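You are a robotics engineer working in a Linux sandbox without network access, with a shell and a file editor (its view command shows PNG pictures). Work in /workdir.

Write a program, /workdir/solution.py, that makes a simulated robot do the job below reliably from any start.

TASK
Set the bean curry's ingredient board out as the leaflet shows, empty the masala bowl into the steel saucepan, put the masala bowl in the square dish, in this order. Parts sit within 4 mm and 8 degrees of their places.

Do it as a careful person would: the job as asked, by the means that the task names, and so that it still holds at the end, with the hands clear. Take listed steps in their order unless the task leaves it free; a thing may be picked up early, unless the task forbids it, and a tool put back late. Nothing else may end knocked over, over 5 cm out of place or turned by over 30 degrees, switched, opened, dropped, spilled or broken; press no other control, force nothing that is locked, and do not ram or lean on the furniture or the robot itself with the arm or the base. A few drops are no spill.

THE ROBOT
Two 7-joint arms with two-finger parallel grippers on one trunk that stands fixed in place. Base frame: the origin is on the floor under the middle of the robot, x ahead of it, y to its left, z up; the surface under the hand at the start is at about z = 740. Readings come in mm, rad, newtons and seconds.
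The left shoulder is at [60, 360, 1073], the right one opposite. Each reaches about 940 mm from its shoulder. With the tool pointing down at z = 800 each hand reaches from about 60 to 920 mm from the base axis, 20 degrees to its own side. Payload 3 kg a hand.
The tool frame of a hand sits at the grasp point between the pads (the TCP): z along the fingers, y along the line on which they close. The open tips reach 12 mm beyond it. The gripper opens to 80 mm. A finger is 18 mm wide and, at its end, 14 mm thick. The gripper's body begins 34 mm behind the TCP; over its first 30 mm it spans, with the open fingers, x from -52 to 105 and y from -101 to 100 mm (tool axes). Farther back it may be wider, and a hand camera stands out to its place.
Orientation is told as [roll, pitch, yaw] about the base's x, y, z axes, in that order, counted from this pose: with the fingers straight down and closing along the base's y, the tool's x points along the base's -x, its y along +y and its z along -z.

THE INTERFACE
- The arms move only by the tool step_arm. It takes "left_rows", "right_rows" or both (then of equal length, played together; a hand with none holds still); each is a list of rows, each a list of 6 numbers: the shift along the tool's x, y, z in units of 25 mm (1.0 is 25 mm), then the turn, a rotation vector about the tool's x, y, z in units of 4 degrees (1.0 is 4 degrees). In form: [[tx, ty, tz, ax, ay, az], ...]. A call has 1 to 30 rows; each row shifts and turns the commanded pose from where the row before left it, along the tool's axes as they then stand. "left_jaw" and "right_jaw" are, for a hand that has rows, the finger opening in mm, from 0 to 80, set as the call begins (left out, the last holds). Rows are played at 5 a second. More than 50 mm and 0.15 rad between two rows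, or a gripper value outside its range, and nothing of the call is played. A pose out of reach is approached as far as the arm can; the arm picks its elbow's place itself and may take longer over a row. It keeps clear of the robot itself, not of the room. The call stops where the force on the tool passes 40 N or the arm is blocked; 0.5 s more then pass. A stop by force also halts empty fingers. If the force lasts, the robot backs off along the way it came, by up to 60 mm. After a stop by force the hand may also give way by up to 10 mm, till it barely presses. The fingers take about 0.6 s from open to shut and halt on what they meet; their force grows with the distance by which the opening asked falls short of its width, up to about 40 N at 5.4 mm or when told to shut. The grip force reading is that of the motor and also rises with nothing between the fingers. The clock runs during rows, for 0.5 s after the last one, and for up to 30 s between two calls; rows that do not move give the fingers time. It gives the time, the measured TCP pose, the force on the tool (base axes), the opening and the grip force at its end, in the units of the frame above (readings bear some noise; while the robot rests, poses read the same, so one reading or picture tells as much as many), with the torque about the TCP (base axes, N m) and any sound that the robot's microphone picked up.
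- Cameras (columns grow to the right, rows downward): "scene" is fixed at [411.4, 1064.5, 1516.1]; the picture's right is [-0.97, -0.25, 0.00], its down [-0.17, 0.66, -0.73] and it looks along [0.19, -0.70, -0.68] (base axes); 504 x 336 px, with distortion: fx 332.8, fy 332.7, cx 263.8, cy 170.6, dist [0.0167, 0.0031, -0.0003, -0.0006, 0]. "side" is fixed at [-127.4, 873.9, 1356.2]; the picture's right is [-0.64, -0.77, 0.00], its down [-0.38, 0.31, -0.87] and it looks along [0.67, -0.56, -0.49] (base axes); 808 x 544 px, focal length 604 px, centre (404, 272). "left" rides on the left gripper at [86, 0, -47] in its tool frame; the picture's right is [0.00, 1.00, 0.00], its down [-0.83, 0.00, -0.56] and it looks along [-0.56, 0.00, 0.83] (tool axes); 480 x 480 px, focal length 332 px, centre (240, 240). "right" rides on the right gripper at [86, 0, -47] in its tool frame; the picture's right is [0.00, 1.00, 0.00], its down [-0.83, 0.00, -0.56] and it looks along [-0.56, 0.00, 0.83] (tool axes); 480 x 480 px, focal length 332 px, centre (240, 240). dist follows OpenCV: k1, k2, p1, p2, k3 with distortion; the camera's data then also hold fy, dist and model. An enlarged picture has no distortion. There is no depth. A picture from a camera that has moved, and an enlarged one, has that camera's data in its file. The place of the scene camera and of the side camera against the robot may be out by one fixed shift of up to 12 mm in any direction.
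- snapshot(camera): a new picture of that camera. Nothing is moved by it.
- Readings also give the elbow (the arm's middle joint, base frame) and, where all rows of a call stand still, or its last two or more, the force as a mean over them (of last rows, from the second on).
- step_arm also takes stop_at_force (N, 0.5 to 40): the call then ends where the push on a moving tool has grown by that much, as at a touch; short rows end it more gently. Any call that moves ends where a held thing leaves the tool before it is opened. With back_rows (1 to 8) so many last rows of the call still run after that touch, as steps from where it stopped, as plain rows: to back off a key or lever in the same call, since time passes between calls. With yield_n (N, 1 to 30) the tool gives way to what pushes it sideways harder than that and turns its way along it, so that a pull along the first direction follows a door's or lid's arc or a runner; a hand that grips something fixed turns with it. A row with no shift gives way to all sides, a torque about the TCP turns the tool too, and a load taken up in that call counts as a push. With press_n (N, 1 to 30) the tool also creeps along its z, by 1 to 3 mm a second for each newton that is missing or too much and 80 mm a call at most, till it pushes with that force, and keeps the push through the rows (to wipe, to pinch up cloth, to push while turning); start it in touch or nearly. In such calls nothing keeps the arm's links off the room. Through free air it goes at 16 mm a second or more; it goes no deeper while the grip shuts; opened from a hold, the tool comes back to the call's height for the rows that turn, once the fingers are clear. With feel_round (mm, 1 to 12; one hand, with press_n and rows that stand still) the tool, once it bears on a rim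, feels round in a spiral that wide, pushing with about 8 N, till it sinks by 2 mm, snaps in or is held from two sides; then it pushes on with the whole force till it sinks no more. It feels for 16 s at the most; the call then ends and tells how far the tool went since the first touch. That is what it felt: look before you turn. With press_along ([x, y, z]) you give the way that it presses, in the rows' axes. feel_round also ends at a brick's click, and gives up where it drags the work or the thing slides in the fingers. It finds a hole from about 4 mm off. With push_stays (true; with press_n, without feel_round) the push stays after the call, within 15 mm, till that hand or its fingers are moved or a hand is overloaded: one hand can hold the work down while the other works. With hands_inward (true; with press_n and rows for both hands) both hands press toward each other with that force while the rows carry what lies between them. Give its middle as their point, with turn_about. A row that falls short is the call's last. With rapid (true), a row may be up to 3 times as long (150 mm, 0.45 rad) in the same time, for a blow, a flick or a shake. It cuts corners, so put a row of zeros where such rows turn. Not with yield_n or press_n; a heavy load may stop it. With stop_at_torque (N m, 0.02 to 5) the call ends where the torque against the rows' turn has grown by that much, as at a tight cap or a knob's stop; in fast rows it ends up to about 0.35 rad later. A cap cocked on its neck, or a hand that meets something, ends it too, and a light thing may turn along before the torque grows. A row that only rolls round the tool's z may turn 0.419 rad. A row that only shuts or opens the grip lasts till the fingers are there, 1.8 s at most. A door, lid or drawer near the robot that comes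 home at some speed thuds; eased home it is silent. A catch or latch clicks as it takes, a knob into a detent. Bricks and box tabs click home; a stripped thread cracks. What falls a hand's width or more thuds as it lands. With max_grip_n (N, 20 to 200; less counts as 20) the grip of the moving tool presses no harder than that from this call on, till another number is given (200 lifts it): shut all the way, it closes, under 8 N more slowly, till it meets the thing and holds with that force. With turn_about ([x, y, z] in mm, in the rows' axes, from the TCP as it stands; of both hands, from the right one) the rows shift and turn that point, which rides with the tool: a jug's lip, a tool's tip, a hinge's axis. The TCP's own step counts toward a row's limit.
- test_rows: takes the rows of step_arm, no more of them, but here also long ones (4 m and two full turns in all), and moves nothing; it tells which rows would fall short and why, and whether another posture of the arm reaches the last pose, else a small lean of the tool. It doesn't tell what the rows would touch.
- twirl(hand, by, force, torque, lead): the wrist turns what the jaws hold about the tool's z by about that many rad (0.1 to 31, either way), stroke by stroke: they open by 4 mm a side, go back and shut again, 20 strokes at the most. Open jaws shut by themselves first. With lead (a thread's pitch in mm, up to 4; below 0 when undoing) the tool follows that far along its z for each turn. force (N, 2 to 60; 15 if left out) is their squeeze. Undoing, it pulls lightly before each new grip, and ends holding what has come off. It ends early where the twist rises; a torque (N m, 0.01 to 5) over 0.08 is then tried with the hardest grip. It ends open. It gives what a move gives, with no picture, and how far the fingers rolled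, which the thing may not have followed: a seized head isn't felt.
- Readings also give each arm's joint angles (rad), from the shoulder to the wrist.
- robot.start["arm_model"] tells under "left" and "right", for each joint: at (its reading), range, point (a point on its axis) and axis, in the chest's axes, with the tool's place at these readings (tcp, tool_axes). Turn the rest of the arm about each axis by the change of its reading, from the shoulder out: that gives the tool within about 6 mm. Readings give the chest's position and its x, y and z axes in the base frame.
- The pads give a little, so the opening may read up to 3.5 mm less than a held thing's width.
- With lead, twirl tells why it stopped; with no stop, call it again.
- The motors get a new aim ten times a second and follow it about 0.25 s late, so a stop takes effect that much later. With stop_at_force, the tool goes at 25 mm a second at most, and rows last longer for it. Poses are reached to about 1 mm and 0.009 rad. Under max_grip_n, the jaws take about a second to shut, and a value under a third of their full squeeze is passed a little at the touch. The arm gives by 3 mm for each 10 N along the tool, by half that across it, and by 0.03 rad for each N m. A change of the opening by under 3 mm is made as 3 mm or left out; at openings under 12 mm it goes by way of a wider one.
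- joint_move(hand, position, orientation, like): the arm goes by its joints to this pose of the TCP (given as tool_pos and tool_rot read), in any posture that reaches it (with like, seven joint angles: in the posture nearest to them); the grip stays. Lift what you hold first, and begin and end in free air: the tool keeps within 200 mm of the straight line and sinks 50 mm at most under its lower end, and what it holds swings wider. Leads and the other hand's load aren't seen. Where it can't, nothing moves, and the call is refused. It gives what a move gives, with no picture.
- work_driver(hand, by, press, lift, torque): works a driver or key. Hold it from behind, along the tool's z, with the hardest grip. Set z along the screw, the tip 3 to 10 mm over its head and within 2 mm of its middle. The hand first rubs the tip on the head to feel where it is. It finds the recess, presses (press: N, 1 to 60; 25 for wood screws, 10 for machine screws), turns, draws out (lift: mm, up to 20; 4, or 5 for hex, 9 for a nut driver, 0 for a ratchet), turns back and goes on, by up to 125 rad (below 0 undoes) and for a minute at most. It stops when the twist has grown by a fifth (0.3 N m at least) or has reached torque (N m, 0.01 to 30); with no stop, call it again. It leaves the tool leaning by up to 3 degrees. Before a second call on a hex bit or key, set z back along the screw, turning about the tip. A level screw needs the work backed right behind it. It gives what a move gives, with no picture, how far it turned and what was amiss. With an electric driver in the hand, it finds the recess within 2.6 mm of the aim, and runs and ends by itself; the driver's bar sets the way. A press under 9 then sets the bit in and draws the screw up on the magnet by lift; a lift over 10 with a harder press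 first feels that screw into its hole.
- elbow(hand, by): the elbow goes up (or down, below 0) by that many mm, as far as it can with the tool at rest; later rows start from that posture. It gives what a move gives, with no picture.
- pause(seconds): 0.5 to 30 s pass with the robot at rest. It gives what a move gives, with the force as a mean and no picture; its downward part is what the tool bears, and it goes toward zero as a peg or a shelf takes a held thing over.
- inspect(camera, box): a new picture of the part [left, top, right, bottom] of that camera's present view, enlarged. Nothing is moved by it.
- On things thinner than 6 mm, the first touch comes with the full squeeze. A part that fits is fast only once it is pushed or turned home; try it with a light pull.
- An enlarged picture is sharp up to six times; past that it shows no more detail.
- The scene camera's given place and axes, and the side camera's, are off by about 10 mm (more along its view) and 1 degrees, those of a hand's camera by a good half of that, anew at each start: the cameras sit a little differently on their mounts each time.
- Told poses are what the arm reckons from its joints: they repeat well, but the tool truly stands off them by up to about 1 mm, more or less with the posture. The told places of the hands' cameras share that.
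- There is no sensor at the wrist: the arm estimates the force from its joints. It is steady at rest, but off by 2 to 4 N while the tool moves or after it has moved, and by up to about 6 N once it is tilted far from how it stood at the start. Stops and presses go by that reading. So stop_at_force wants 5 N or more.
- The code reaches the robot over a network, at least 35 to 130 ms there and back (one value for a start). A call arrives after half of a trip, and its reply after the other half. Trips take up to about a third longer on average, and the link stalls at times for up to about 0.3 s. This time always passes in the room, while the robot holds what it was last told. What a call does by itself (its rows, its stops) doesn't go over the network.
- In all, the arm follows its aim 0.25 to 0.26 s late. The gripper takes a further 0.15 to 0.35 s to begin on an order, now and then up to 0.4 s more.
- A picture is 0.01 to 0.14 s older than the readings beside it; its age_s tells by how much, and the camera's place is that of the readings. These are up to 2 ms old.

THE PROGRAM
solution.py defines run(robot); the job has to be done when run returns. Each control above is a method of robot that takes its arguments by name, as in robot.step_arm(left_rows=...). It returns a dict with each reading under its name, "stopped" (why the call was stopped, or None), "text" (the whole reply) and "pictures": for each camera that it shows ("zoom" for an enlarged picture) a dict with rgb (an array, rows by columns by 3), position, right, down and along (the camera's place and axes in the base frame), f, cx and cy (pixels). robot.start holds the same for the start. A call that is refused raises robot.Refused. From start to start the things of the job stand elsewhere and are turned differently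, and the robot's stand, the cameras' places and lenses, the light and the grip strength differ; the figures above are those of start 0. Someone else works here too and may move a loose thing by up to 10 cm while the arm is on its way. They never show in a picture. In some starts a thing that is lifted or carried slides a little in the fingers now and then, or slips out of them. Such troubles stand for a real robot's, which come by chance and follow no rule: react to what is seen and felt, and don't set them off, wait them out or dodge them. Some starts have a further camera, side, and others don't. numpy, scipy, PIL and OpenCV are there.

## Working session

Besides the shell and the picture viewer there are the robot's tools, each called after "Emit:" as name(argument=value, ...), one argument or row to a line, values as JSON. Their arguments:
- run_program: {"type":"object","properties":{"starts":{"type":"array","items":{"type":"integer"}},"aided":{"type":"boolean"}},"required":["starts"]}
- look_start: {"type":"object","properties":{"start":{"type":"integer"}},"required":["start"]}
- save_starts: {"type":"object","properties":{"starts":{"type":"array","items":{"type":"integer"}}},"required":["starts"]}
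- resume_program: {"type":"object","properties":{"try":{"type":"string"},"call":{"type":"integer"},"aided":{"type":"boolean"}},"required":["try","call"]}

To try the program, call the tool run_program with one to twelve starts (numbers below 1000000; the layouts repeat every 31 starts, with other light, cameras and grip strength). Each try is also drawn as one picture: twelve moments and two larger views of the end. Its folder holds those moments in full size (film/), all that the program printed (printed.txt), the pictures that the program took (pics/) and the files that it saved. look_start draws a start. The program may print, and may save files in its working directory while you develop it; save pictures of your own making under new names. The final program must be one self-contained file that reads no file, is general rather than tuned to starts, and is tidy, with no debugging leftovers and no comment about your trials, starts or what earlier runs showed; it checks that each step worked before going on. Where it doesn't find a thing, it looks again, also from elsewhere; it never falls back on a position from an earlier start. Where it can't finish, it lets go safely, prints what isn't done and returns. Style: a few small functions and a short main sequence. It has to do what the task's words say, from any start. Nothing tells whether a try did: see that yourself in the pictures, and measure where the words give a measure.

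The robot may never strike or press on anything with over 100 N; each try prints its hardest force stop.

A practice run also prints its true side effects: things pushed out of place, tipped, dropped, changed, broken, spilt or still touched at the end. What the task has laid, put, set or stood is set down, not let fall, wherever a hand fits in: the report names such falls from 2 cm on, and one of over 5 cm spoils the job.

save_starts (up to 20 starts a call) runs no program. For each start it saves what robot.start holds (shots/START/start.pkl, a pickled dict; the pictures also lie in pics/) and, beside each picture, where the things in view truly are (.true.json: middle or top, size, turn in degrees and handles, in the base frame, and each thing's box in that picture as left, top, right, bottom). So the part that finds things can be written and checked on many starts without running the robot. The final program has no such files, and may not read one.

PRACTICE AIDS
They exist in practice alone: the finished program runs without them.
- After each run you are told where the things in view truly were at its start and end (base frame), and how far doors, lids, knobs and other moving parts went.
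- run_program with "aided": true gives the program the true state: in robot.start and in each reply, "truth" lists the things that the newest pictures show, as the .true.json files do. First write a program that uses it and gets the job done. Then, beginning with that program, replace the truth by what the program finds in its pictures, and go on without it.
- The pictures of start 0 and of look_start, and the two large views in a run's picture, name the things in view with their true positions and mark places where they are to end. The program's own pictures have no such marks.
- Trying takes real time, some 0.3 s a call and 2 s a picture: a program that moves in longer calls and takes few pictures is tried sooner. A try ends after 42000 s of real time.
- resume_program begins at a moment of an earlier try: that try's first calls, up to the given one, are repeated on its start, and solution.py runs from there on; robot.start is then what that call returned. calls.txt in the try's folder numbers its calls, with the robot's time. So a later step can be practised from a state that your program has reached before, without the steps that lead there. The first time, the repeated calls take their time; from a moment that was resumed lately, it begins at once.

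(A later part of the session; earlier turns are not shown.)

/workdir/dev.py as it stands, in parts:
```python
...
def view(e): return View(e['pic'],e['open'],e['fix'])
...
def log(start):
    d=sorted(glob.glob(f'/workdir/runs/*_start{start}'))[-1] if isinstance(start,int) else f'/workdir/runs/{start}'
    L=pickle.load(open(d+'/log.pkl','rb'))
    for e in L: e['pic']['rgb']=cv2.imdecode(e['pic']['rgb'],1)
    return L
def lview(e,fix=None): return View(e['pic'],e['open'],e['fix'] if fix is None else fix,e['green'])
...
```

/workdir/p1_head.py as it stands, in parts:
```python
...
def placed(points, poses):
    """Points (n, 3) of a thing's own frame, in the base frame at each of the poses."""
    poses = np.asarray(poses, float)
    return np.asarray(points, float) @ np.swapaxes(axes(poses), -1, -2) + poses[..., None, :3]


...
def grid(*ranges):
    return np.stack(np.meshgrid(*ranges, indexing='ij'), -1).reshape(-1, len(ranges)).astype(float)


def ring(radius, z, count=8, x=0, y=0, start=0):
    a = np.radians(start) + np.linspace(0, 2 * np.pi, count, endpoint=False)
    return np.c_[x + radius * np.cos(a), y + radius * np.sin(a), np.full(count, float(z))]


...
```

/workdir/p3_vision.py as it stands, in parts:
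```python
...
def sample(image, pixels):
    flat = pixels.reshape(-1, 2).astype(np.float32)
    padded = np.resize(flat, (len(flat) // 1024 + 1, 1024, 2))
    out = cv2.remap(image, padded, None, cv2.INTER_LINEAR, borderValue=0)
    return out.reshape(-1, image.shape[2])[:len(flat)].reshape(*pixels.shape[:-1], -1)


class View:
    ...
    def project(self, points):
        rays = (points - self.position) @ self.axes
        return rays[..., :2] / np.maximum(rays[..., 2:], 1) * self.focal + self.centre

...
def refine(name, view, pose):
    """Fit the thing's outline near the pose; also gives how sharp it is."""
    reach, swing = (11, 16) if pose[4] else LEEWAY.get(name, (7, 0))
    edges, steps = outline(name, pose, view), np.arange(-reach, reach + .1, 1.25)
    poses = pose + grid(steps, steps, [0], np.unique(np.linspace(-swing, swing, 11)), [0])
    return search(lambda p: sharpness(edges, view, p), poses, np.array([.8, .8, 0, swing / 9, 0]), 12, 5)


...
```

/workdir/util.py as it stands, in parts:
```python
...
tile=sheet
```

```bash
cd /workdir && cat p4_plan.py p5_arm.py p9_dev.py build.sh n.sh dev.py ed.py; ls; ls runs 2>/dev/null | tail
```

```text
# ---------------------------------------------------------------- planning

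SHOULDER = {'left': np.array([60.0, 360, 1073]), 'right': np.array([60.0, -360, 1073])}
WRIST_MIDDLE = {'left': -45, 'right': 45}            # middle of the wrist's turn, against the arm's heading
LEANS = (0, -10, 10, -20, 20, -28, 28, -36, 36, -45, 45)
LYING_LEANS = (-45, -60, 60, -75, 75, -90, 90, -110, 110)
POURING_LEAN = -35                                   # the hand leans back, so it need not turn far to pour
FINGER_POINTS = 36
BLOCKED = 1000                                       # the cost of what can't be done


def hand_points(opening):
    """Points on the hand's hull in the frame of its pose (z up the hand), the fingers first."""
    fingers = [(x, side * (opening / 2 + y), z) for side in (-1, 1) for x in (-9, 0, 9)
               for y, z in ((0, -12), (14, -12), (0, 6), (14, 6), (20, 15), (26, 24))]
    palm = [(x, y, z) for y in np.linspace(-102, 102, 17)
            for x, z in ((0, 34), (-19, 34), (19, 34), (-25, 62), (25, 62), (-30, 100), (30, 100))]
    mounts = [(x, y, z) for y in (-14, 0, 14)
              for x, z in ((52, 45), (35, 45), (52, 83), (-94, 50), (-108, 72), (-72, 62), (-50, 80))]
    return np.vstack([fingers, palm, mounts, ring(48, 110, 12), ring(55, 160, 12), ring(70, 210, 12)])


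def gap(points, world):
    """Distance of points (..., 3) from the nearest thing; room above a thing counts extra."""
    least = np.full(points.shape[:-1], 1e3)
    for name, pose in world.items():
        x, y, z = np.moveaxis((points - pose[:3]) @ axes(pose), -1, 0)
        if name == 'board':
            parts = [(abs(x) - 180, abs(y) - 122, 3 * (z - BOARD_TOP))]
        elif name == 'leaflet':
            parts = [(abs(x) - 215, z - 268, .57 * z - .82 * y - 4)]
        else:
            parts = [(np.hypot(x - at, y) - radius, 2 * (z - top), -z) for at, radius, top in SOLID[name]]
        for a, b, c in parts:
            least = np.minimum(least, np.maximum(np.maximum(a, b), c))
    return least


def without(world, name):
    return {other: pose for other, pose in world.items() if other != name}


def unwound(hand, poses):
    """The poses, with the yaw counted as the wrist can take it."""
    poses = np.array(poses, float)
    out = poses[..., :2] - SHOULDER[hand][:2]
    middle = np.degrees(np.arctan2(out[..., 1], out[..., 0])) + WRIST_MIDDLE[hand]
    poses[..., 3] = middle + wrapped(poses[..., 3] - middle)
    return poses


def stretch(hand, poses):
    """Distance from shoulder to wrist, and how far the wrist is turned from its middle."""
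    x, y, z = np.moveaxis(axes(poses), -1, 0)
    arm = poses[:, :3] + 207 * z - SHOULDER[hand]
    out = arm - z * (arm * z).sum(1, keepdims=True)
    out /= np.linalg.norm(out, axis=1, keepdims=True)
    roll = np.degrees(np.arctan2(-(out * y).sum(1), (out * x).sum(1)))
    return np.linalg.norm(arm - 88 * out, axis=1), abs(wrapped(roll - WRIST_MIDDLE[hand]))


def strain(hand, poses):
    """A cost for awkward poses, for those out of reach, and for those where the other arm waits."""
    span, roll = stretch(hand, poses)
    cost = np.maximum(span - 640, 0) / 8 + np.maximum(320 - span, 0) / 10 + np.maximum(roll - 110, 0) / 8
    across = placed([[0, 0, 150]], poses)[:, 0, 1] * -np.sign(SHOULDER[hand][1])
    return cost + BLOCKED * ((span > 712) | (span < 255) | (roll > 150) | (across > 240))


def within_reach(hand, poses):
    """The poses, drawn toward the shoulder or away from it as far as the arm needs."""
    poses = np.array(poses, float)
    for _ in range(3):
        span, out = stretch(hand, poses)[0], poses[:, :2] - SHOULDER[hand][:2]
        poses[:, :2] += out * ((np.clip(span, 260, 705) - span) / np.linalg.norm(out, axis=1))[:, None]
    return poses


def line(start, end, step=30, turn=7):
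    """Poses from start (left out) to end, at most a step and a turn apart."""
    change = np.asarray(end) - start
    count = int(np.ceil(max(1, np.linalg.norm(change[:3]) / step, np.linalg.norm(change[3:]) / turn)))
    return np.linspace(start, end, count + 1)[1:]


def route(hand, start, end, hull, world):
    """Up, across at the lowest height that clears everything, and down."""
    for z in np.arange(max(start[2], end[2]), 1250, 10):
        over = [raised(pose, z - pose[2]) for pose in (start, end)]
        across = within_reach(hand, np.vstack([over[0], line(*over, 20, 6)]))
        points = placed(hull, across)
        if gap(points, world).min() > 24 and points[..., 2].min() > TABLE + 20:
            break
    corners = np.vstack([start, across, end])
    return np.vstack([line(a, b) for a, b in zip(corners, corners[1:])])


def look_pose(hand, target, world, distance, yaw, lean, yaw_weight):
    """A free pose with the camera on the target, near this yaw and lean; and its cost."""
    poses = grid([0], [0], [0], range(0, 360, 15), (34, 25, 15, 5, -5, -15))
    poses[:, :3] = target - placed([CAMERA + distance * CAMERA_AXES[:, 2]], poses)[:, 0]
    poses = unwound(hand, poses)
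    cost = strain(hand, poses) + abs(poses[:, 4] - lean) / 6 + abs(poses[:, 3] - yaw) * yaw_weight
    cost += BLOCKED * (gap(placed(hand_points(80), poses), world).min(1) < 20)
    return poses[cost.argmin()], cost.min()


def holding(pose, holds):
    """The hand's poses for a thing at this pose; a hold is the hand's pose in the thing's frame."""
    holds = np.asarray(holds, float)
    lean = holds[..., 4:] + pose[4] * np.cos(np.radians(holds[..., 3:4]))
    return np.concatenate([pose[:3] + holds[..., :3] @ axes(pose).T, pose[3] + holds[..., 3:4], lean], -1)


def hold_of(pose, hand_pose):
    turn = hand_pose[3] - pose[3]
    return np.r_[(hand_pose[:3] - pose[:3]) @ axes(pose), turn, hand_pose[4] - pose[4] * np.cos(np.radians(turn))]


def all_holds(name, leans):
    """Ways to hold a thing, as an array (leans, ways, 5); the fingers clear its foot, the palm its rim."""
    spots = (range(-90, 51, 10), (0, 180)) if name == 'spoon' else ([0], range(0, 360, 10))
    holds = np.array([grid(spots[0], [0], [GRIP[name][0]], spots[1], [lean]) for lean in leans])
    lean = np.radians(abs(holds[..., 4]))
    holds[..., 2] = np.maximum(holds[..., 2] + np.minimum(10 * lean, 8) * (name == 'jug'),
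                               12 * np.cos(lean) + 9 * np.sin(lean) + 2.5)
    return holds


def grasp_level(name, pose, world):
    """The pose that the hand aims for: the fingers fit neither into the spoon's slot nor far under a fallen thing."""
    if name == 'spoon' and over_board(pose, world['board']):
        return raised(pose, TABLE + BOARD_TOP - pose[2])
    return raised(pose, 3 * bool(pose[4]))


def hold_costs(name, pose, holds, world, spare):
    """For each hand, the cost of each hold on the thing at this pose, with that much room at each finger."""
    poses = holding(grasp_level(name, pose, world), holds).reshape(-1, 5)
    points = placed(hand_points(GRIP[name][1] + 2 * spare), poses)
    room = np.minimum(gap(points, without(world, name)).min(1), 2 * (points[:, FINGER_POINTS:, 2].min(1) - TABLE - 3))
    own = gap(placed(hand_points(GRIP[name][1] + 16), poses), {name: pose}).min(1)
    cost = np.maximum(16 - room, 0) ** 2 / 8 + abs(poses[:, 4]) / 8 + RNG.random(len(poses))
    cost += BLOCKED * ((room < 4) | (own < 4) | (abs(poses[:, 4]) > 62))
    if name == 'spoon':
        cost += abs(holds[..., 0].ravel() - 20) / 15
    if pose[4]:
        cost += BLOCKED * (abs(np.sin(np.radians(holds[..., 3].ravel()))) > .1)
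    return {hand: (cost + np.maximum(strain(hand, poses), strain(hand, raised(poses, 130)))).reshape(holds.shape[:2])
            for hand in SHOULDER}


def ease(name, world):
    """The cost of the easiest hold on the thing where it stands."""
    return min(costs.min() for costs in hold_costs(name, world[name], all_holds(name, LEANS), world, 8).values())


def plan_move(name, start, goal, world, hand_cost, pouring=False):
    """The cheapest (cost, hand, hold) from start to goal; a round thing may arrive at any turn."""
    holds, plans = all_holds(name, [POURING_LEAN] if pouring else LYING_LEANS if start[4] else LEANS), []
    hands = [min(SHOULDER, key=lambda hand: np.linalg.norm(world['pan'][:3] - SHOULDER[hand]))] if pouring else SHOULDER
    picks, puts = hold_costs(name, start, holds, world, 8), hold_costs(name, goal, holds, world, 4.5)
    for hand in hands:
        for ways, pick, put in zip(holds, picks[hand], puts[hand]):
            cost = pick + (put if name in POINTING else put.min()) + hand_cost[hand]
            plans.append((cost.min(), hand, ways[cost.argmin()]))
    return min(plans, key=lambda plan: plan[0])


def best_turn(name, goal, hand, hold, world):
    """The goal of a round thing, turned so that the hand that holds it has the most room."""
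    if name in POINTING or goal[4]:
        return goal
    turns = grid([0], [0], [0], range(0, 360, 10), [0])
    return goal + turns[hold_costs(name, goal, hold + turns[None], world, 4.5)[hand].argmin()]


def free_spots(name, views, world, lean):
    """Poses, upright or lying, on bare table with room all round, the nearest first."""
    turns = world['board'][3] + np.arange(0, 360, 90) if name in POINTING or lean else [world[name][3]]
    poses = grid(range(360, 880, 40), range(-500, 700, 40), [TABLE], turns, [0])
    margin = placed(body(name, 22), [0, 0, 0, 0, lean])
    bare = likeness([(margin * [1, 1, 0], GREEN, 'top')], views, poses) > .7
    poses = poses[bare & (gap(placed(margin, poses), without(world, name)).min(1) > 10)] + [0, 0, 0, 0, lean]
    return resting(name, poses[np.argsort(np.linalg.norm((poses - world[name])[:, :2], axis=1))], world)


def plan_detour(name, goal, views, world, later, hand_cost, pouring=False):
    """A free spot from which the thing can later go on to its goal, and the plan that takes it there.

    A fallen thing that can't be stood up from where it lies is first laid down where it can.
    """
    for lean in sorted({0, world[name][4]}):
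        options = []
        for spot in free_spots(name, views, world, lean)[:160]:
            first = plan_move(name, world[name], spot, world, hand_cost)
            if first[0] < BLOCKED:
                onward = np.r_[spot[:2], TABLE, 0, 0] if lean else goal
                total = first[0] + plan_move(name, spot, onward, later, hand_cost, pouring)[0]
                options += [(total, spot, first)] * bool(total < BLOCKED)
            if len(options) == 12:
                break
        if options:
            return min(options, key=lambda option: option[0])[1:]
    raise Trouble(f'no way to bring the {name} to its place')


def plan_pour(hand, hull, world):
    """The hand's poses over the pan, from a bowl tilted too little to pour to one well past level."""
    options, out = [], world['pan'][:2] - SHOULDER[hand][:2]
    for turn, height in grid(range(95, 160, 10), range(165, 200, 10)):
        yaw = np.degrees(np.arctan2(out[1], out[0])) + turn * np.sign(WRIST_MIDDLE[hand])
        start = shifted(np.r_[world['pan'][:3], yaw, 0], -15, 0, height) + [0, 0, 0, 0, POURING_LEAN + 45]
        sweep = np.vstack([start, line(start, start + [0, 0, 30, 0, 95], turn=3)])
        room, span = gap(placed(hull, sweep), world).min(), stretch(hand, sweep)[0].max()
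        cost = abs(turn - 125) / 10 + height / 10 + max(22 - room, 0) / 3 + max(span - 680, 0) / 5
        options.append((cost + 100 * (room < 12) + 100 * (span > 712), sweep))
    return min(options, key=lambda option: option[0])[1]

# ---------------------------------------------------------------- moving

PARK = {'left': np.array([400.0, 500, 1150, 0, 0]), 'right': np.array([400.0, -480, 1150, 0, 0])}
PLAIN_POSTURE = [0, -.6, 0, 2.4, 0, 1.4, 0]
TOOL = np.array([-1, 1, -1])                         # the tool's axes against those of the hand's pose


class Arm:
    """One arm, moved by poses, with its camera."""

    def __init__(self, robot, hand):
        self.robot, self.hand, self.reply = robot, hand, robot.start
        self.mount, self.green, self.yaw = np.zeros(6), None, None

    def read(self, key):
        return self.reply[f'{self.hand}_{key}']

    def turn(self):
        return Rotation.from_euler('xyz', self.read('tool_rot')).as_matrix()

    def pose(self):
        turn = self.turn()
        yaw = np.degrees(np.arctan2(-turn[0, 1], turn[1, 1]))
        pose = unwound(self.hand, [*self.read('tool_pos'), yaw, np.degrees(np.arctan2(-turn[2, 0], turn[2, 2]))])
        if self.yaw is not None:
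            pose[3] = self.yaw + wrapped(yaw - self.yaw)
        return pose

    def play(self, rows, jaw=None, **options):
        if jaw is not None:
            options[f'{self.hand}_jaw'] = float(np.clip(jaw, 0, 80))
        self.reply = self.robot.step_arm(**{f'{self.hand}_rows': np.asarray(rows).tolist()}, **options)
        return self.reply['stopped']

    def follow(self, poses, jaw=None, **options):
        """Go through the poses; gives the reason if that was stopped."""
        places = np.vstack([self.read('tool_pos'), poses[:, :3]])
        turns = np.concatenate([self.turn()[None], axes(poses)]) * TOOL
        rows = np.c_[np.einsum('nij,ni->nj', turns[:-1], np.diff(places, axis=0)) / 25,
                     Rotation.from_matrix(np.swapaxes(turns[:-1], 1, 2) @ turns[1:]).as_rotvec(degrees=True) / 4]
        for i in range(0, len(rows), 30):
            stopped = self.play(rows[i:i + 30], jaw, **options)
            left = np.linalg.norm((poses - self.pose())[i:i + 30, :3], axis=1)
            self.yaw = poses[i + left.argmin() if stopped else i + len(left) - 1, 3]
            if stopped or left[-1] > 8:
                return stopped or 'out of reach'

    def move(self, poses, jaw=None, **options):
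        stopped = self.follow(poses, jaw, **options)
        if stopped:
            raise Trouble(f'the {self.hand} arm did not get there ({stopped})')

    def rise(self, by):
        pose = self.pose()
        self.follow(line(pose, raised(pose, by), 18))

    def wound_up(self):
        """Whether the two joints that swing the upper arm have turned far against each other."""
        return abs(np.array(self.read('joint angles'))[[0, 2]]).max() > 1.9

    def unwind(self):
        self.reply = self.robot.joint_move(hand=self.hand, position=self.read('tool_pos'),
                                           orientation=self.read('tool_rot'), like=PLAIN_POSTURE)

    def set_jaw(self, opening):
        if self.play(np.zeros((4, 6)), opening):
            self.play(np.zeros((4, 6)), opening)

    def press_down(self, **options):
        self.play(np.zeros((8, 6)), press_n=6, press_along=(-self.turn()[2] * TOOL).tolist(), **options)

    def rest(self, seconds=.5):
        self.reply = self.robot.pause(seconds=seconds)

    def look(self):
        self.rest()
        picture = self.robot.snapshot(camera=self.hand)['pictures'][self.hand]
        view = View(picture, self.read('opening'), self.mount, self.green)
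        self.green = view.green
        return view

    def zoom(self, view, point, radius):
        """An enlarged picture of what lies round this point of the present view."""
        middle, half = view.project(point), view.focal * radius / np.linalg.norm(point - view.position)
        box = np.clip(np.r_[middle - half, middle + half], 0, len(view.free))
        picture = self.robot.inspect(camera=self.hand, box=box.tolist())['pictures']['zoom']
        return View(picture, self.read('opening'), self.mount, self.green)



# ---- dev hooks
import pickle, sys, time, traceback
np.set_printoptions(suppress=True, precision=1, linewidth=200)
LOG = []; NOTES = open('notes.txt', 'w'); COOK = []
def note(*a): print(COOK[0].arm.reply['time'] if COOK else '', *a, file=NOTES, flush=True)
def hook(cls, name, show):
    f = getattr(cls, name) if cls else globals()[name]
    def g(*a, **k):
        try: r = f(*a, **k)
        except Trouble as t: note(name, 'TROUBLE', t); raise
        s = show(a, k, r)
        if s is not None: note(name, *s)
        return r
    setattr(cls, name, g) if cls else globals().__setitem__(name, g)
_vi = View.__init__
def vi(self, picture, opening, mount, green=None):
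    _vi(self, picture, opening, mount, green); c = COOK[0]
    LOG.append(dict(tag=sys._getframe(2).f_code.co_name, pic={**picture, 'rgb': cv2.imencode('.jpg', picture['rgb'], [1, 97])[1]}, open=opening, fix=mount.copy(), green=green, t=c.arm.reply['time'],
                    hand=c.arm.hand, q=c.arm.read('joint angles'), pose=c.arm.pose(), world={k: v.copy() for k, v in c.world.items()}, load=c.load, hold=c.hold, seated=list(c.seated)))
View.__init__ = vi
hook(Cook, '__init__', lambda a, k, r: COOK.append(a[0]))
hook(None, 'sight', lambda a, k, r: (len(LOG) - 1, a[0], r, 'd', None if r is None else (r - a[2][a[0]])[:2]))
hook(None, 'sight_glass', lambda a, k, r: (len(LOG) - 1, r, None if r is None else ((r - a[2]['dish'])[:2], round(refine('bowl', a[1], r)[1], 2))))
hook(None, 'jug_turn', lambda a, k, r: (r[0][3], round(r[1], 2)))
hook(None, 'fit_board', lambda a, k, r: (len(LOG) - 1, r[0][[0, 1, 3]], round(r[2], 2)))
hook(Cook, 'pick', lambda a, k, r: (*a[1:], a[0].hold, a[0].arm.read('opening'), a[0].arm.read('grip_force')))
hook(Cook, 'lower', lambda a, k, r: (round(r, 1),))
hook(Arm, 'press_down', lambda a, k, r: (k, a[0].pose(), str(a[0].reply['stopped'])[30:70]))
hook(Cook, 'is_set', lambda a, k, r: (a[1], (a[0].world[a[1]] - place_of(a[1], a[0].world['board']))[:4]) if over_board(a[0].world[a[1]], a[0].world['board']) else None)
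hook(Cook, 'masala_left', lambda a, k, r: (len(LOG) - 1, r))
hook(None, 'plan_detour', lambda a, k, r: (a[0], r[0]))
hook(None, 'plan_pour', lambda a, k, r: (r[0],))
hook(Arm, 'follow', lambda a, k, r: (a[1][-1], a[0].pose(), r, [l for l in a[0].reply['text'].split('\n') if 'short' in l or 'sound' in l]) if (r and 'stop_at_force' not in k) or 'sound' in a[0].reply['text'] or 'short' in a[0].reply['text'] else None)
hook(Arm, 'play', lambda a, k, r: ('FORCE', np.array(a[0].read('force')), k, r) if np.linalg.norm(a[0].read('force')) > 22 or (r and 'asked' not in r and 'left the tool' not in r and 'sank' not in r) else None)
hook(Arm, 'unwind', lambda a, k, r: (np.degrees(a[0].read('joint angles')),))
_run = run
def run(robot):
    try: _run(robot)
    finally: pickle.dump(LOG, open('log.pkl', 'wb'))
#!/bin/bash
# build.sh [dev] [extra file]
cd /workdir; cat p1_head.py p2_models.py p3_vision.py p4_plan.py p5_arm.py p6_task.py > solution.py
if [ "$1" = dev ]; then cat p9_dev.py $2 >> solution.py; fi
python3 -m py_compile solution.py && wc -l solution.py
#!/bin/bash
# n.sh START FROM_REGEX COUNT
d=$(ls -d /workdir/runs/*_start$1 | tail -1); grep -m1 -A${3:-20} -E "$2" $d/notes.txt | sed -E 's/ +/ /g; s/\[ /[/g; s/ \]/]/g' | cut -c1-${4:-150}
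from util import *
for _f in ('p1_head','p2_models','p3_vision','p4_plan','p5_arm','p6_task'): exec(open(f'/workdir/{_f}.py').read())
np.set_printoptions(suppress=True,precision=2,linewidth=170)
OLD={'butter beans':'butter','baked beans':'baked'}
def view(e): return View(e['pic'],e['open'],e['fix'])
def true(e,n):
    p=e['W'].get(OLD.get(n,n))
    if p is None: return None
    p=np.r_[p,0]
    if n=='jug': p=shifted(p,-2.2)
    if e['tag'].split()[0] not in('lift','hover'): p[2]=740 if p[2]<745 else 751
    return p
def entries(n,*tags):
    for e in data(OLD.get(n,n),*tags):
        p=true(e,n); t=e['tag'].split()[0]
        if p is None or (e['tilt'][OLD.get(n,n)] or 0)>(10 if n=='pan' else 4): continue
        if t in('at','shut','lift','hover') and np.linalg.norm(np.array(e['r'][e['cam']+'_tool_pos'])-p[:3])>125: continue
        if t in('shut','lift','hover') and e['r'][e['cam']+'_grip_force']<5: continue
        if t in ('look','pre','after') and not (abs(proj(e['pic'],p[:3])-240)<170).all(): continue
        yield e
import glob
def log(start):
    d=sorted(glob.glob(f'/workdir/runs/*_start{start}'))[-1] if isinstance(start,int) else f'/workdir/runs/{start}'
    L=pickle.load(open(d+'/log.pkl','rb'))
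    for e in L: e['pic']['rgb']=cv2.imdecode(e['pic']['rgb'],1)
    return L
def lview(e,fix=None): return View(e['pic'],e['open'],e['fix'] if fix is None else fix,e['green'])
def draw(e,items=(),k=1,fix=None):
    v=lview(e,fix); im=cv2.resize(e['pic']['rgb'],None,fx=k,fy=k,interpolation=cv2.INTER_CUBIC)
    for n,p,c in items:
        E=EDGES['board'] if n=='board' else outline(n,np.array(p,float),v)
        for u in (v.trace(E,np.array(p,float))[0] if len(E) else ()): cv2.circle(im,tuple(np.int32((u+.5)*k)),1,c,-1)
    return im
def survey_views(L):
    fix={e['hand']:e['fix'] for e in L}
    return [lview(e,fix[e['hand']]) for e in L[:8]]
def sub(f,a,b):
    s=open(f).read(); assert s.count(a)==1,(f,a,s.count(a)); open(f,'w').write(s.replace(a,b))
def between(f,a,b,new):
    s=open(f).read(); assert s.count(a)==1,(f,a,s.count(a)); i=s.index(a); j=s.index(b,i+1) if b else len(s); open(f,'w').write(s[:i]+new+s[j:])
__pycache__
build.sh
data
dev.py
ed.py
exp1.py
exp2.py
exp3.py
f_edge.py
fake.py
fix5_left.npy
leaflets.pkl
lib0.py
lib1.py
m_board.py
m_col.py
m_leaf.py
m_prof.py
mkdata.py
n.sh
p1_head.py
p2_models.py
p3_vision.py
p4_plan.py
p5_arm.py
p6_task.py
p9_dev.py
pics
plan0.py
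runs
shots
solution.py
start0
t1.py
t_cal.py
t_edge.py
t_find.py
t_fine.py
t_hover.py
t_lie.py
t_more.py
t_plan.py
t_plan2.py
t_plan3.py
t_sight.py
t_survey.py
t_why.py
t_why2.py
util.py
v
vis0.py
vis1.py
013_start62
013_start63
013_start67
013_start79
013_start90
014_start62
014_start63
014_start67
014_start79
014_start90
```

```bash
cd /workdir && cat util.py | head -40; cat fake.py | head -80; cat runs/014_start62/notes.txt | tail -40 | cut -c1-170; ls runs/014_start62
```

```text
import pickle,cv2,numpy as np,json
def load(run,name='log.pkl'):
    import glob
    d=glob.glob(f'/workdir/runs/{int(run):03d}_*')[0]
    return pickle.load(open(d+'/'+name,'rb'))
def sheet(ims,cols,name,size=None):
    ims=[cv2.resize(i,size,interpolation=cv2.INTER_AREA) if size else i for i in ims]
    while len(ims)%cols: ims.append(ims[0]*0)
    cv2.imwrite('/workdir/v/'+name+'.png',np.vstack([np.hstack(ims[i:i+cols]) for i in range(0,len(ims),cols)])[:,:,::-1])
def proj(pic,P):
    d=np.atleast_2d(P)-pic['position']; z=d@pic['along']
    return np.c_[pic['cx']+pic['f']*(d@pic['right'])/z,pic['cy']+pic['f']*(d@pic['down'])/z]
def rect(pic,c,yaw,z,w,h,s):
    X,Y=np.meshgrid(np.arange(-w,w,s),np.arange(h,-h,-s))
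    a=np.radians(yaw)
    P=np.c_[c[0]+X.ravel()*np.cos(a)-Y.ravel()*np.sin(a),c[1]+X.ravel()*np.sin(a)+Y.ravel()*np.cos(a),X.ravel()*0+z]
    u=proj(pic,P).reshape(*X.shape,2).astype(np.float32)-0.5
    return cv2.remap(pic['rgb'],u[...,0],u[...,1],cv2.INTER_LINEAR)
def truth(s):
    seen={}
    for c in ['scene','side','left','right']:
        try:
            for a in json.load(open(f'/workdir/shots/{s}/pics/000_{c}.true.json'))['things']: seen[a['name']]=a
        except FileNotFoundError: pass
    return seen
def start(s): return pickle.load(open(f'/workdir/shots/{s}/start.pkl','rb'))
def data(name,*tags):
    with open(f'/workdir/data/{name}.pkl','rb') as f:
        while True:
            try: e=pickle.load(f)
            except EOFError: return
            if not tags or e['tag'].split()[0] in tags: yield e
tile=sheet
# kinematic stand-in: python3 fake.py LAYOUT [event...]  events: topple:NAME  move:NAME  board
import sys
from t_plan2 import layout
from util import *
G={}
for _f in ('p1_head','p2_models','p3_vision','p4_plan','p5_arm','p6_task'): exec(compile(open(f'/workdir/{_f}.py').read(),_f,'exec'),G)
globals().update({k:v for k,v in G.items() if not k.startswith('__')})
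np.set_printoptions(suppress=True,precision=1,linewidth=170)
class Fake:
    class Refused(Exception): pass
    def __init__(s,i,ev):
        s.T=layout(i); s.ev=set(ev); s.P={'left':np.array([375.,375,1149]),'right':np.array([484.,-34,1185])}; s.R={h:np.eye(3) for h in s.P}; s.jaw={h:80. for h in s.P}; s.held={h:None for h in s.P}; s.t=0; s.n=0; s.pics=0; s.minroom=(99,)
        s.start=s.reply(); s.rgb=np.full((48,48,3),(90,140,100),np.uint8).repeat(10,0).repeat(10,1)
    def reply(s,stopped=None):
        r=dict(time=s.t,stopped=stopped,text='')
        for h in s.P:
            r[h+'_tool_pos']=s.P[h].tolist(); r[h+'_tool_rot']=Rotation.from_matrix(s.R[h]).as_euler('xyz').tolist()
            r[h+'_opening']=GRIP[s.held[h][0]][1] if s.held[h] else s.jaw[h]; r[h+'_grip_force']=30 if s.held[h] else 0; r[h+'_force']=[0,0,0]; r[h+'_joint angles']=[0]*7
        return r
    def upd(s,h):
        n,p,R=s.held[h]; M=s.R[h]@R; up=M[:,2]
        if up[2]>.9: s.T[n]=np.r_[s.P[h]+s.R[h]@p,np.degrees(np.arctan2(M[1,0],M[0,0])),0]
        else: s.T[n]=np.r_[s.P[h]+s.R[h]@p,np.degrees(np.arctan2(up[1],up[0])),np.degrees(np.arccos(up[2]))]
    def step_arm(s,stop_at_force=None,press_n=None,**k):
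        h='left' if 'left_rows' in k else 'right'; rows=np.array(k[h+'_rows']); s.n+=1; s.t+=.5
        assert 1<=len(rows)<=30 and np.isfinite(rows).all() and np.linalg.norm(rows[:,:3],axis=1).max()<=2 and np.linalg.norm(rows[:,3:],axis=1).max()*4<=8.59,rows
        if h+'_jaw' in k:
            s.jaw[h]=j=k[h+'_jaw']
            if s.held[h] and j>GRIP[s.held[h][0]][1]:
                n=s.held[h][0]; s.held[h]=None; z=s.T[n][2]; s.T[n]=resting(n,s.T[n],s.T)
                if abs(z-s.T[n][2])>8: print('  DROP',n,z-s.T[n][2])
            for n in GRIP:
                if not s.held[h] and j<GRIP[n][1] and gap(s.P[h][None]-[0,0,8*(n=='spoon')],{n:s.T[n]})[0]<3:
                    s.held[h]=(n,s.R[h].T@(s.T[n][:3]-s.P[h]),s.R[h].T@axes(s.T[n]))
        for r in rows:
            s.t+=.2; s.P[h]=s.P[h]+s.R[h]@(r[:3]*25*TOOL); s.R[h]=s.R[h]@Rotation.from_rotvec(r[3:]*4*TOOL,degrees=True).as_matrix()
            R=s.R[h]; pose=np.r_[s.P[h],np.degrees(np.arctan2(-R[0,1],R[1,1])),np.degrees(np.arctan2(-R[2,0],R[2,2]))]
            sp,roll=stretch(h,pose[None])
            if sp[0]>717 or sp[0]<245: print('  REACH',h,pose,sp)
            o=s.reply()[h+'_opening']; pts=placed(hand_points(o),pose); own=s.held[h][0] if s.held[h] else None
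            for n in s.T:
                if n!=own: s.minroom=min(s.minroom,(round(gap(pts,{n:s.T[n]}).min(),1),n,round(s.t)))
            if s.held[h]:
                s.upd(h); n=own; floor=resting(n,s.T[n],s.T)[2]
                if 'topple:'+n in s.ev and s.T[n][2]>floor+20:
                    s.ev.remove('topple:'+n); s.held[h]=None; s.T[n]=resting(n,s.T[n]+[10,5,0,np.random.default_rng(s.n).uniform(0,360),90],s.T); print('  toppled',s.T[n]); continue
                if 'board' in s.ev and over_board(s.T[n],s.T['board']): s.ev.remove('board'); s.T['board']=s.T['board']+[-30,40,0,5,0]
                if s.T[n][2]<floor-.5 and r[:3].any():
                    if not stop_at_force: print('  RAM',n,s.T[n],floor)
                    s.P[h][2]+=floor-s.T[n][2]; s.upd(h); return s.reply('force')
        return s.reply()
    def pause(s,seconds): s.t+=seconds; return s.reply()
    def snapshot(s,camera,name=None):
        s.pics+=1; A=s.R[camera]@CAMERA_AXES
        return {'pictures':{name or camera:dict(rgb=s.rgb,f=332,cx=240,cy=240,position=s.P[camera]+s.R[camera]@CAMERA,right=A[:,0],down=A[:,1],along=A[:,2])}}
    def inspect(s,camera,box): return s.snapshot(camera,'zoom')
def go(i,ev):
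    F=Fake(i,ev); T=F.T; lk=G['likeness']
    def sight(name,view,world):
        if 'move:'+name in F.ev and F.jaw['left']+F.jaw['right']<160: F.ev.remove('move:'+name); T[name]=T[name]+[-60,50,0,0,0]
        return T[name].copy() if (abs(view.project(T[name][:3]+[0,0,20])-240)<240).all() else None
    G.update(sight=sight,sight_glass=sight,table_top=lambda v:None,find=lambda n,v,w,a,lying=False:(T[n].copy(),.8),find_large=lambda n,v,p:T[n].copy(),jug_turn=lambda v,p:(T['jug'].copy(),.5),
        fit_board=lambda v,p,w=None,c=False:(T['board'].copy(),np.zeros(6),.9*(np.linalg.norm((T['board']-p)[:2])<(w or [7])[0])),
        likeness=lambda pa,v,p:(p[:,0]>T['board'][0]-130)&(p[:,1]<T['board'][1]+480)&(p[:,1]>T['board'][1]-560))
    G['Cook'].masala_left=lambda s:False
    G['run'](F); print(i,'t',round(F.t),'calls',F.n,'pics',F.pics,'minroom',F.minroom)
if __name__=='__main__':
    for i in sys.argv[1].split(','): go(int(i),sys.argv[2:])
444.6 fit_board 60 [568.6 246.2 -94.9] 0.98
447.1 fit_board 61 [568.5 246.4 -94.9] 0.96
450.2 lower 0.3
457.4 sight 62 spoon [480.9 252.5 751.  -94.5   0. ] d [-1.9 -1.2]
457.4 fit_board 62 [567.6 247.7 -94.8] 0.96
457.4 is_set spoon [-1.1 -2.3  0.   0.3]
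464.6 sight 63 pan [ 671.4 -206.8  740.   339.7    0. ] d [ 3.7 -3.4]
469.1 sight 64 dish [ 477.7 -165.4  740.    -9.7    0. ] d [-4.4 -0.3]
473.9 sight 65 bowl [654.4 -31.  740.    0.    0. ] d [ 2.5 -0.7]
493.5 sight 66 bowl [653.1 -29.8 740.    0.    0. ] d [-1.3  1.2]
500.1 pick bowl right [  0.   0.  27. 320. -35.] [  0.6   0.6  27.2 -40.1 -34.9] 57.1 31.0
500.1 plan_pour [ 682.7 -216.6  915.   139.1   10. ]
512.6 sight 67 pan [ 676.7 -207.7  740.   166.3    0. ] d [ 5.3 -0.8]
524.3 masala_left 68 False
534.4 sight 69 dish [ 477.2 -166.6  740.    -8.4    0. ] d [-0.5 -1.2]
538.9 lower 0.1
554.0 unwind [ -6.4 -36.4 -10.7 140.6  -6.8  75.5 -13.2]
561.2 sight_glass 70 [ 496.7 -149.8  744.   120.     0. ] (array([19.5, 16.7]), np.float64(0.52))
565.5 sight 71 dish None d None
570.6 sight 72 dish None d None
579.9 sight 73 dish [ 477.2 -163.8  740.    -9.6    0. ] d [-0.   2.7]
583.2 sight_glass 74 [ 499.9 -148.2  740.   120.     0. ] (array([22.7, 15.6]), np.float64(0.45))
591.0 sight_glass 75 [ 478.9 -164.4  744.   120.     0. ] (array([ 1.6, -0.5]), np.float64(0.48))
591.0 pick TROUBLE the bowl is no longer where it was
596.0 sight 76 dish [ 477.7 -163.1  740.    -8.9    0. ] d [0.5 0.7]
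598.9 sight_glass 77 [ 500.  -148.1  740.   120.     0. ] (array([22.3, 15. ]), np.float64(0.53))
603.5 sight_glass 78 [ 505.6 -167.8  744.   120.     0. ] (array([28. , -4.7]), np.float64(0.54))
603.5 pick TROUBLE the bowl is no longer where it was
608.4 sight 79 dish [ 477.7 -163.2  740.    -9.4    0. ] d [-0. -0.]
611.3 sight_glass 80 [ 499.4 -147.7  740.   120.     0. ] (array([21.7, 15.5]), np.float64(0.5))
618.7 sight_glass 81 [ 477.  -163.9  744.   120.     0. ] (array([-0.7, -0.7]), np.float64(0.46))
618.7 pick TROUBLE the bowl is no longer where it was
623.5 sight 82 dish [ 478.2 -164.   740.    -9.2    0. ] d [ 0.5 -0.8]
626.5 sight_glass 83 [ 499.3 -147.7  740.   120.     0. ] (array([21.1, 16.3]), np.float64(0.46))
633.7 sight_glass 84 [ 478.8 -164.9  744.   120.     0. ] (array([ 0.6, -0.9]), np.float64(0.46))
633.7 pick TROUBLE the bowl is no longer where it was
638.5 sight 85 dish [ 477.7 -162.9  740.    -9.1    0. ] d [-0.5  1.1]
641.4 sight_glass 86 [ 499.6 -147.7  740.   120.     0. ] (array([21.9, 15.3]), np.float64(0.52))
645.4 sight_glass 87 [ 502.8 -169.4  744.   120.     0. ] (array([25.1, -6.5]), np.float64(0.47))
645.4 pick TROUBLE the bowl is no longer where it was
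calls.txt
film
film.png
log.pkl
notes.txt
pics
printed.txt
solution.py
```

```bash
cd /workdir && cat > t1.py <<'E'
from dev import *
ims=[]
for s in (62,67,79,90):
    L=log(s)
    k=[i for i,e in enumerate(L) if e['load']=='bowl'][-1] if 0 else None
    idx=[i for i,e in enumerate(L) if e['load']=='bowl']
    j=idx[0]
    while j+1 in idx: j+=1
    for i in (j,j+1,j+2):
        e=L[i]; v=lview(e); c=v.project(e['world']['dish'][:3]+[0,0,15]); c=np.int32(np.clip(c,110,370))
        ims.append(cv2.resize(e['pic']['rgb'][c[1]-110:c[1]+110,c[0]-110:c[0]+110],(330,330),interpolation=cv2.INTER_CUBIC))
tile(ims,6,'glass')
E
python3 t1.py
```

```text
(no output)
```

View /workdir/v/glass.png

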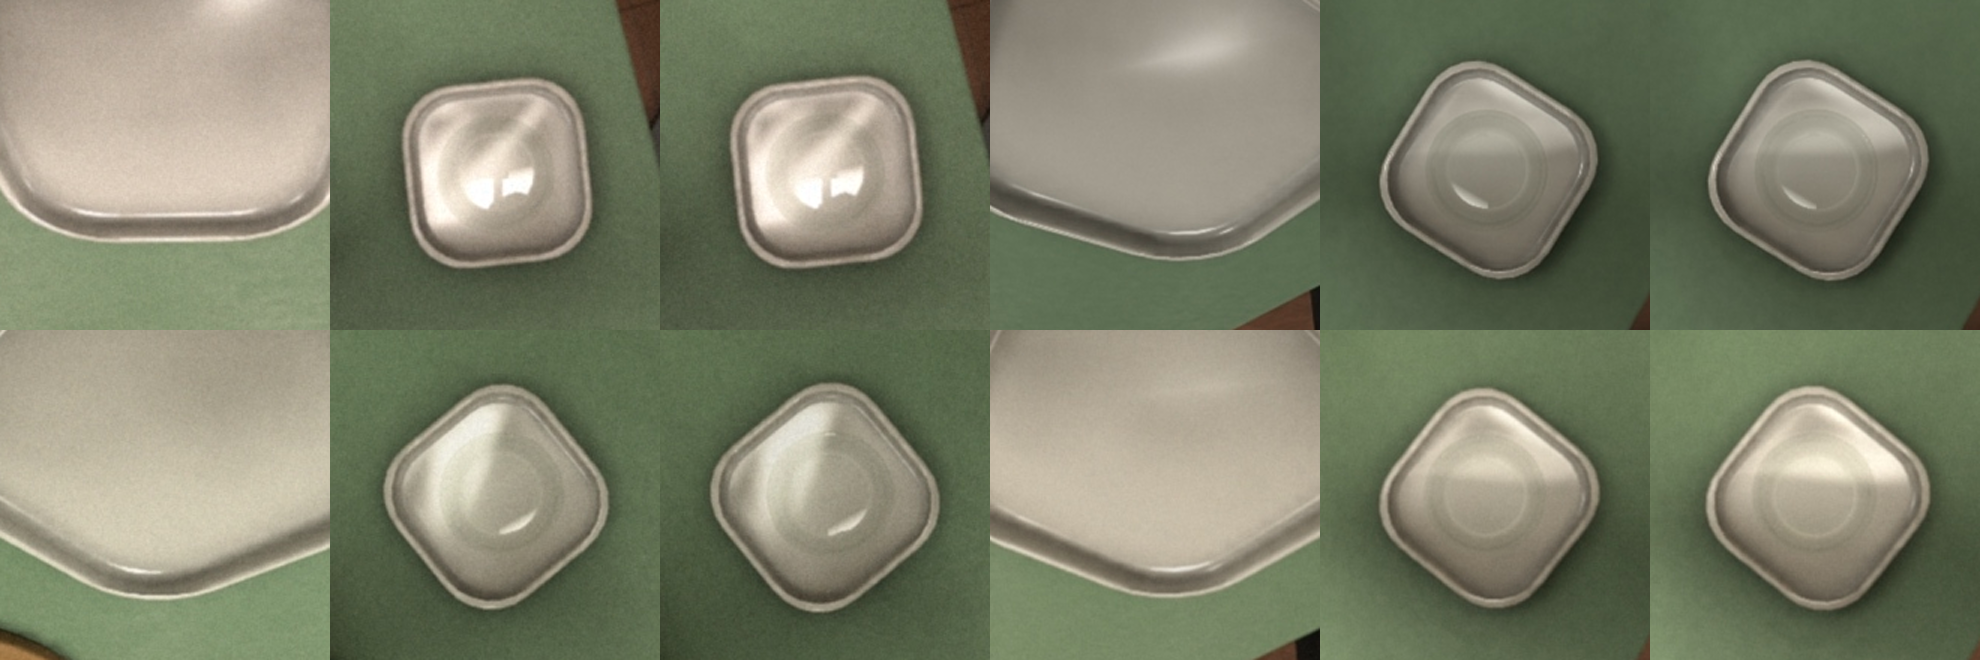

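```bash
cd /workdir && cat > t1.py <<'E'
from dev import *
def contrast(view,poses):
    out=[]
    inner=np.vstack([ring(r,z,24,start=7*i) for i,(r,z) in enumerate(((26,35),(27.5,35),(24.5,35)))]); outer=np.vstack([ring(r,z,24,start=7*i) for i,(r,z) in enumerate(((32,35),(33.5,35),(30.8,35)))])
    a,b=(sample(view.tint,view.project(placed(p,poses))) for p in (inner,outer))
    return (b-a)
for s in (62,67,79,90):
    L=log(s)
    idx=[i for i,e in enumerate(L) if e['load']=='bowl']
    j=idx[0]
    while j+1 in idx: j+=1
    emp=idx[0]-3
    for i in (emp,j+1,j+2,j+3,j+4):
        e=L[i]; v=lview(e); p=np.r_[L[j+1]['world']['dish'][:2],744,0,0]
        q,sh=refine('bowl',v,p)
        poses=p+grid(np.arange(-8,8.1,1),np.arange(-8,8.1,1),[0],[0],[0])
        c=contrast(v,poses); m=np.median(c[...,0],1); k=m.argmax(); m2=np.clip(c[...,0],-.04,.04).mean(1); k2=m2.argmax()
        print(s,i,'empty' if i==emp else 'glass',round(e['pose'][4]),(q-p)[:2],round(sh,2),'|',(poses[k]-p)[:2],np.round(np.median(c[k],0)*100,1),'|',(poses[k2]-p)[:2],round(m2[k2]*100,2))
E
python3 t1.py; grep -h " sight " runs/01[34]*/notes.txt | grep -v None | awk -F'd \\[' '{gsub(/\]/,"",$2); split($2,a," "); if (a[1]^2+a[2]^2>225) print $0}' | cut -c1-120 | head -20
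```

```text
62 64 empty 34 [-9.84 -7.05] 0.23 | [ 8. -8.] [ 3.8 -1.4 -7.3] | [ 8. -8.] 2.48
62 70 glass 34 [1.   2.76] 0.37 | [5. 3.] [ 1.6  0.4 -2.1] | [7. 3.] 1.59
62 71 glass 34 [0.77 2.9 ] 0.36 | [6. 3.] [ 1.4 -0.3 -6.4] | [7. 3.] 1.49
62 72 glass 25 [0.7  1.11] 0.38 | [0. 3.] [1.3 1.5 2.5] | [1. 3.] 1.24
62 73 glass 15 [-0.61  2.88] 0.46 | [0. 3.] [1.4 1.3 1.6] | [0. 3.] 1.33
67 69 empty 34 [ 8.9  -9.51] 0.31 | [-3. -8.] [ 0.4 -0.5 -4.4] | [-3. -8.] 0.58
67 75 glass 34 [-1.92  1.4 ] 0.44 | [-1.  1.] [1.5 1.8 4.7] | [-1.  2.] 1.51
67 76 glass 34 [-1.75  1.43] 0.42 | [-1.  2.] [1.4 1.3 3.2] | [-1.  2.] 1.43
67 77 glass 26 [-1.49  1.31] 0.43 | [-2.  3.] [1.1 0.9 1. ] | [-2.  3.] 0.93
67 78 glass 15 [-2.14 -0.8 ] 0.46 | [0. 0.] [ 1.7  1.9 -0.4] | [-1.  0.] 1.65
79 66 empty 34 [10.62 -8.6 ] 0.26 | [ 7. -6.] [ 0.5 -1.5 -7.8] | [ 8. -8.] 0.75
79 72 glass 34 [-3.03  0.04] 0.32 | [-1. -1.] [1.1 1.6 3.6] | [-2. -1.] 0.94
79 73 glass 34 [-2.72  0.18] 0.34 | [-2.  0.] [1.2 1.6 4.7] | [-2. -1.] 1.03
79 74 glass 15 [-1.75 -1.94] 0.45 | [-2. -1.] [ 1.5  1.  -1.5] | [-2. -1.] 1.54
79 75 glass 15 [-3.46 -1.12] 0.41 | [-2. -2.] [ 1.3  1.1 -2. ] | [-1. -1.] 1.25
90 64 empty 34 [-11.05  -7.92] 0.25 | [-1. -8.] [ 1.3 -1.  -6.6] | [-3. -8.] 1.51
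90 70 glass 34 [0.48 0.49] 0.31 | [1. 0.] [1.8 1.4 1.3] | [1. 0.] 1.62
90 71 glass 34 [0.42 0.8 ] 0.28 | [1. 0.] [1.4 1.4 1.3] | [1. 0.] 1.36
90 72 glass 25 [0.11 0.29] 0.41 | [1. 1.] [0.9 1.4 4.3] | [1. 1.] 0.9
90 73 glass 15 [ 0.2  -2.04] 0.41 | [ 0. -1.] [1.4 1.4 2.5] | [ 1. -1.] 1.29
356.5 sight 50 chilli [595.3 556.3 740.    0.    0. ]  -4.5 82.3
552.6 sight 73 spoon [536.9 302.1 758.   -1.    0. ]  -20.6   0.1
415.6 sight 50 chilli [432.3 354.3 740.    0.    0. ]  -54.4 -71.1
726.2 sight 92 dish [ 549.3 -364.6  740.    -2.2    0. ]  -24.   59.9
642.1 sight 84 dish [ 515.2 -386.6  740.     9.4    0. ]  -22.8  59.2
683.4 sight 88 dish [ 554.1 -375.9  740.    -7.7    0. ]  -47.5  24.1
```

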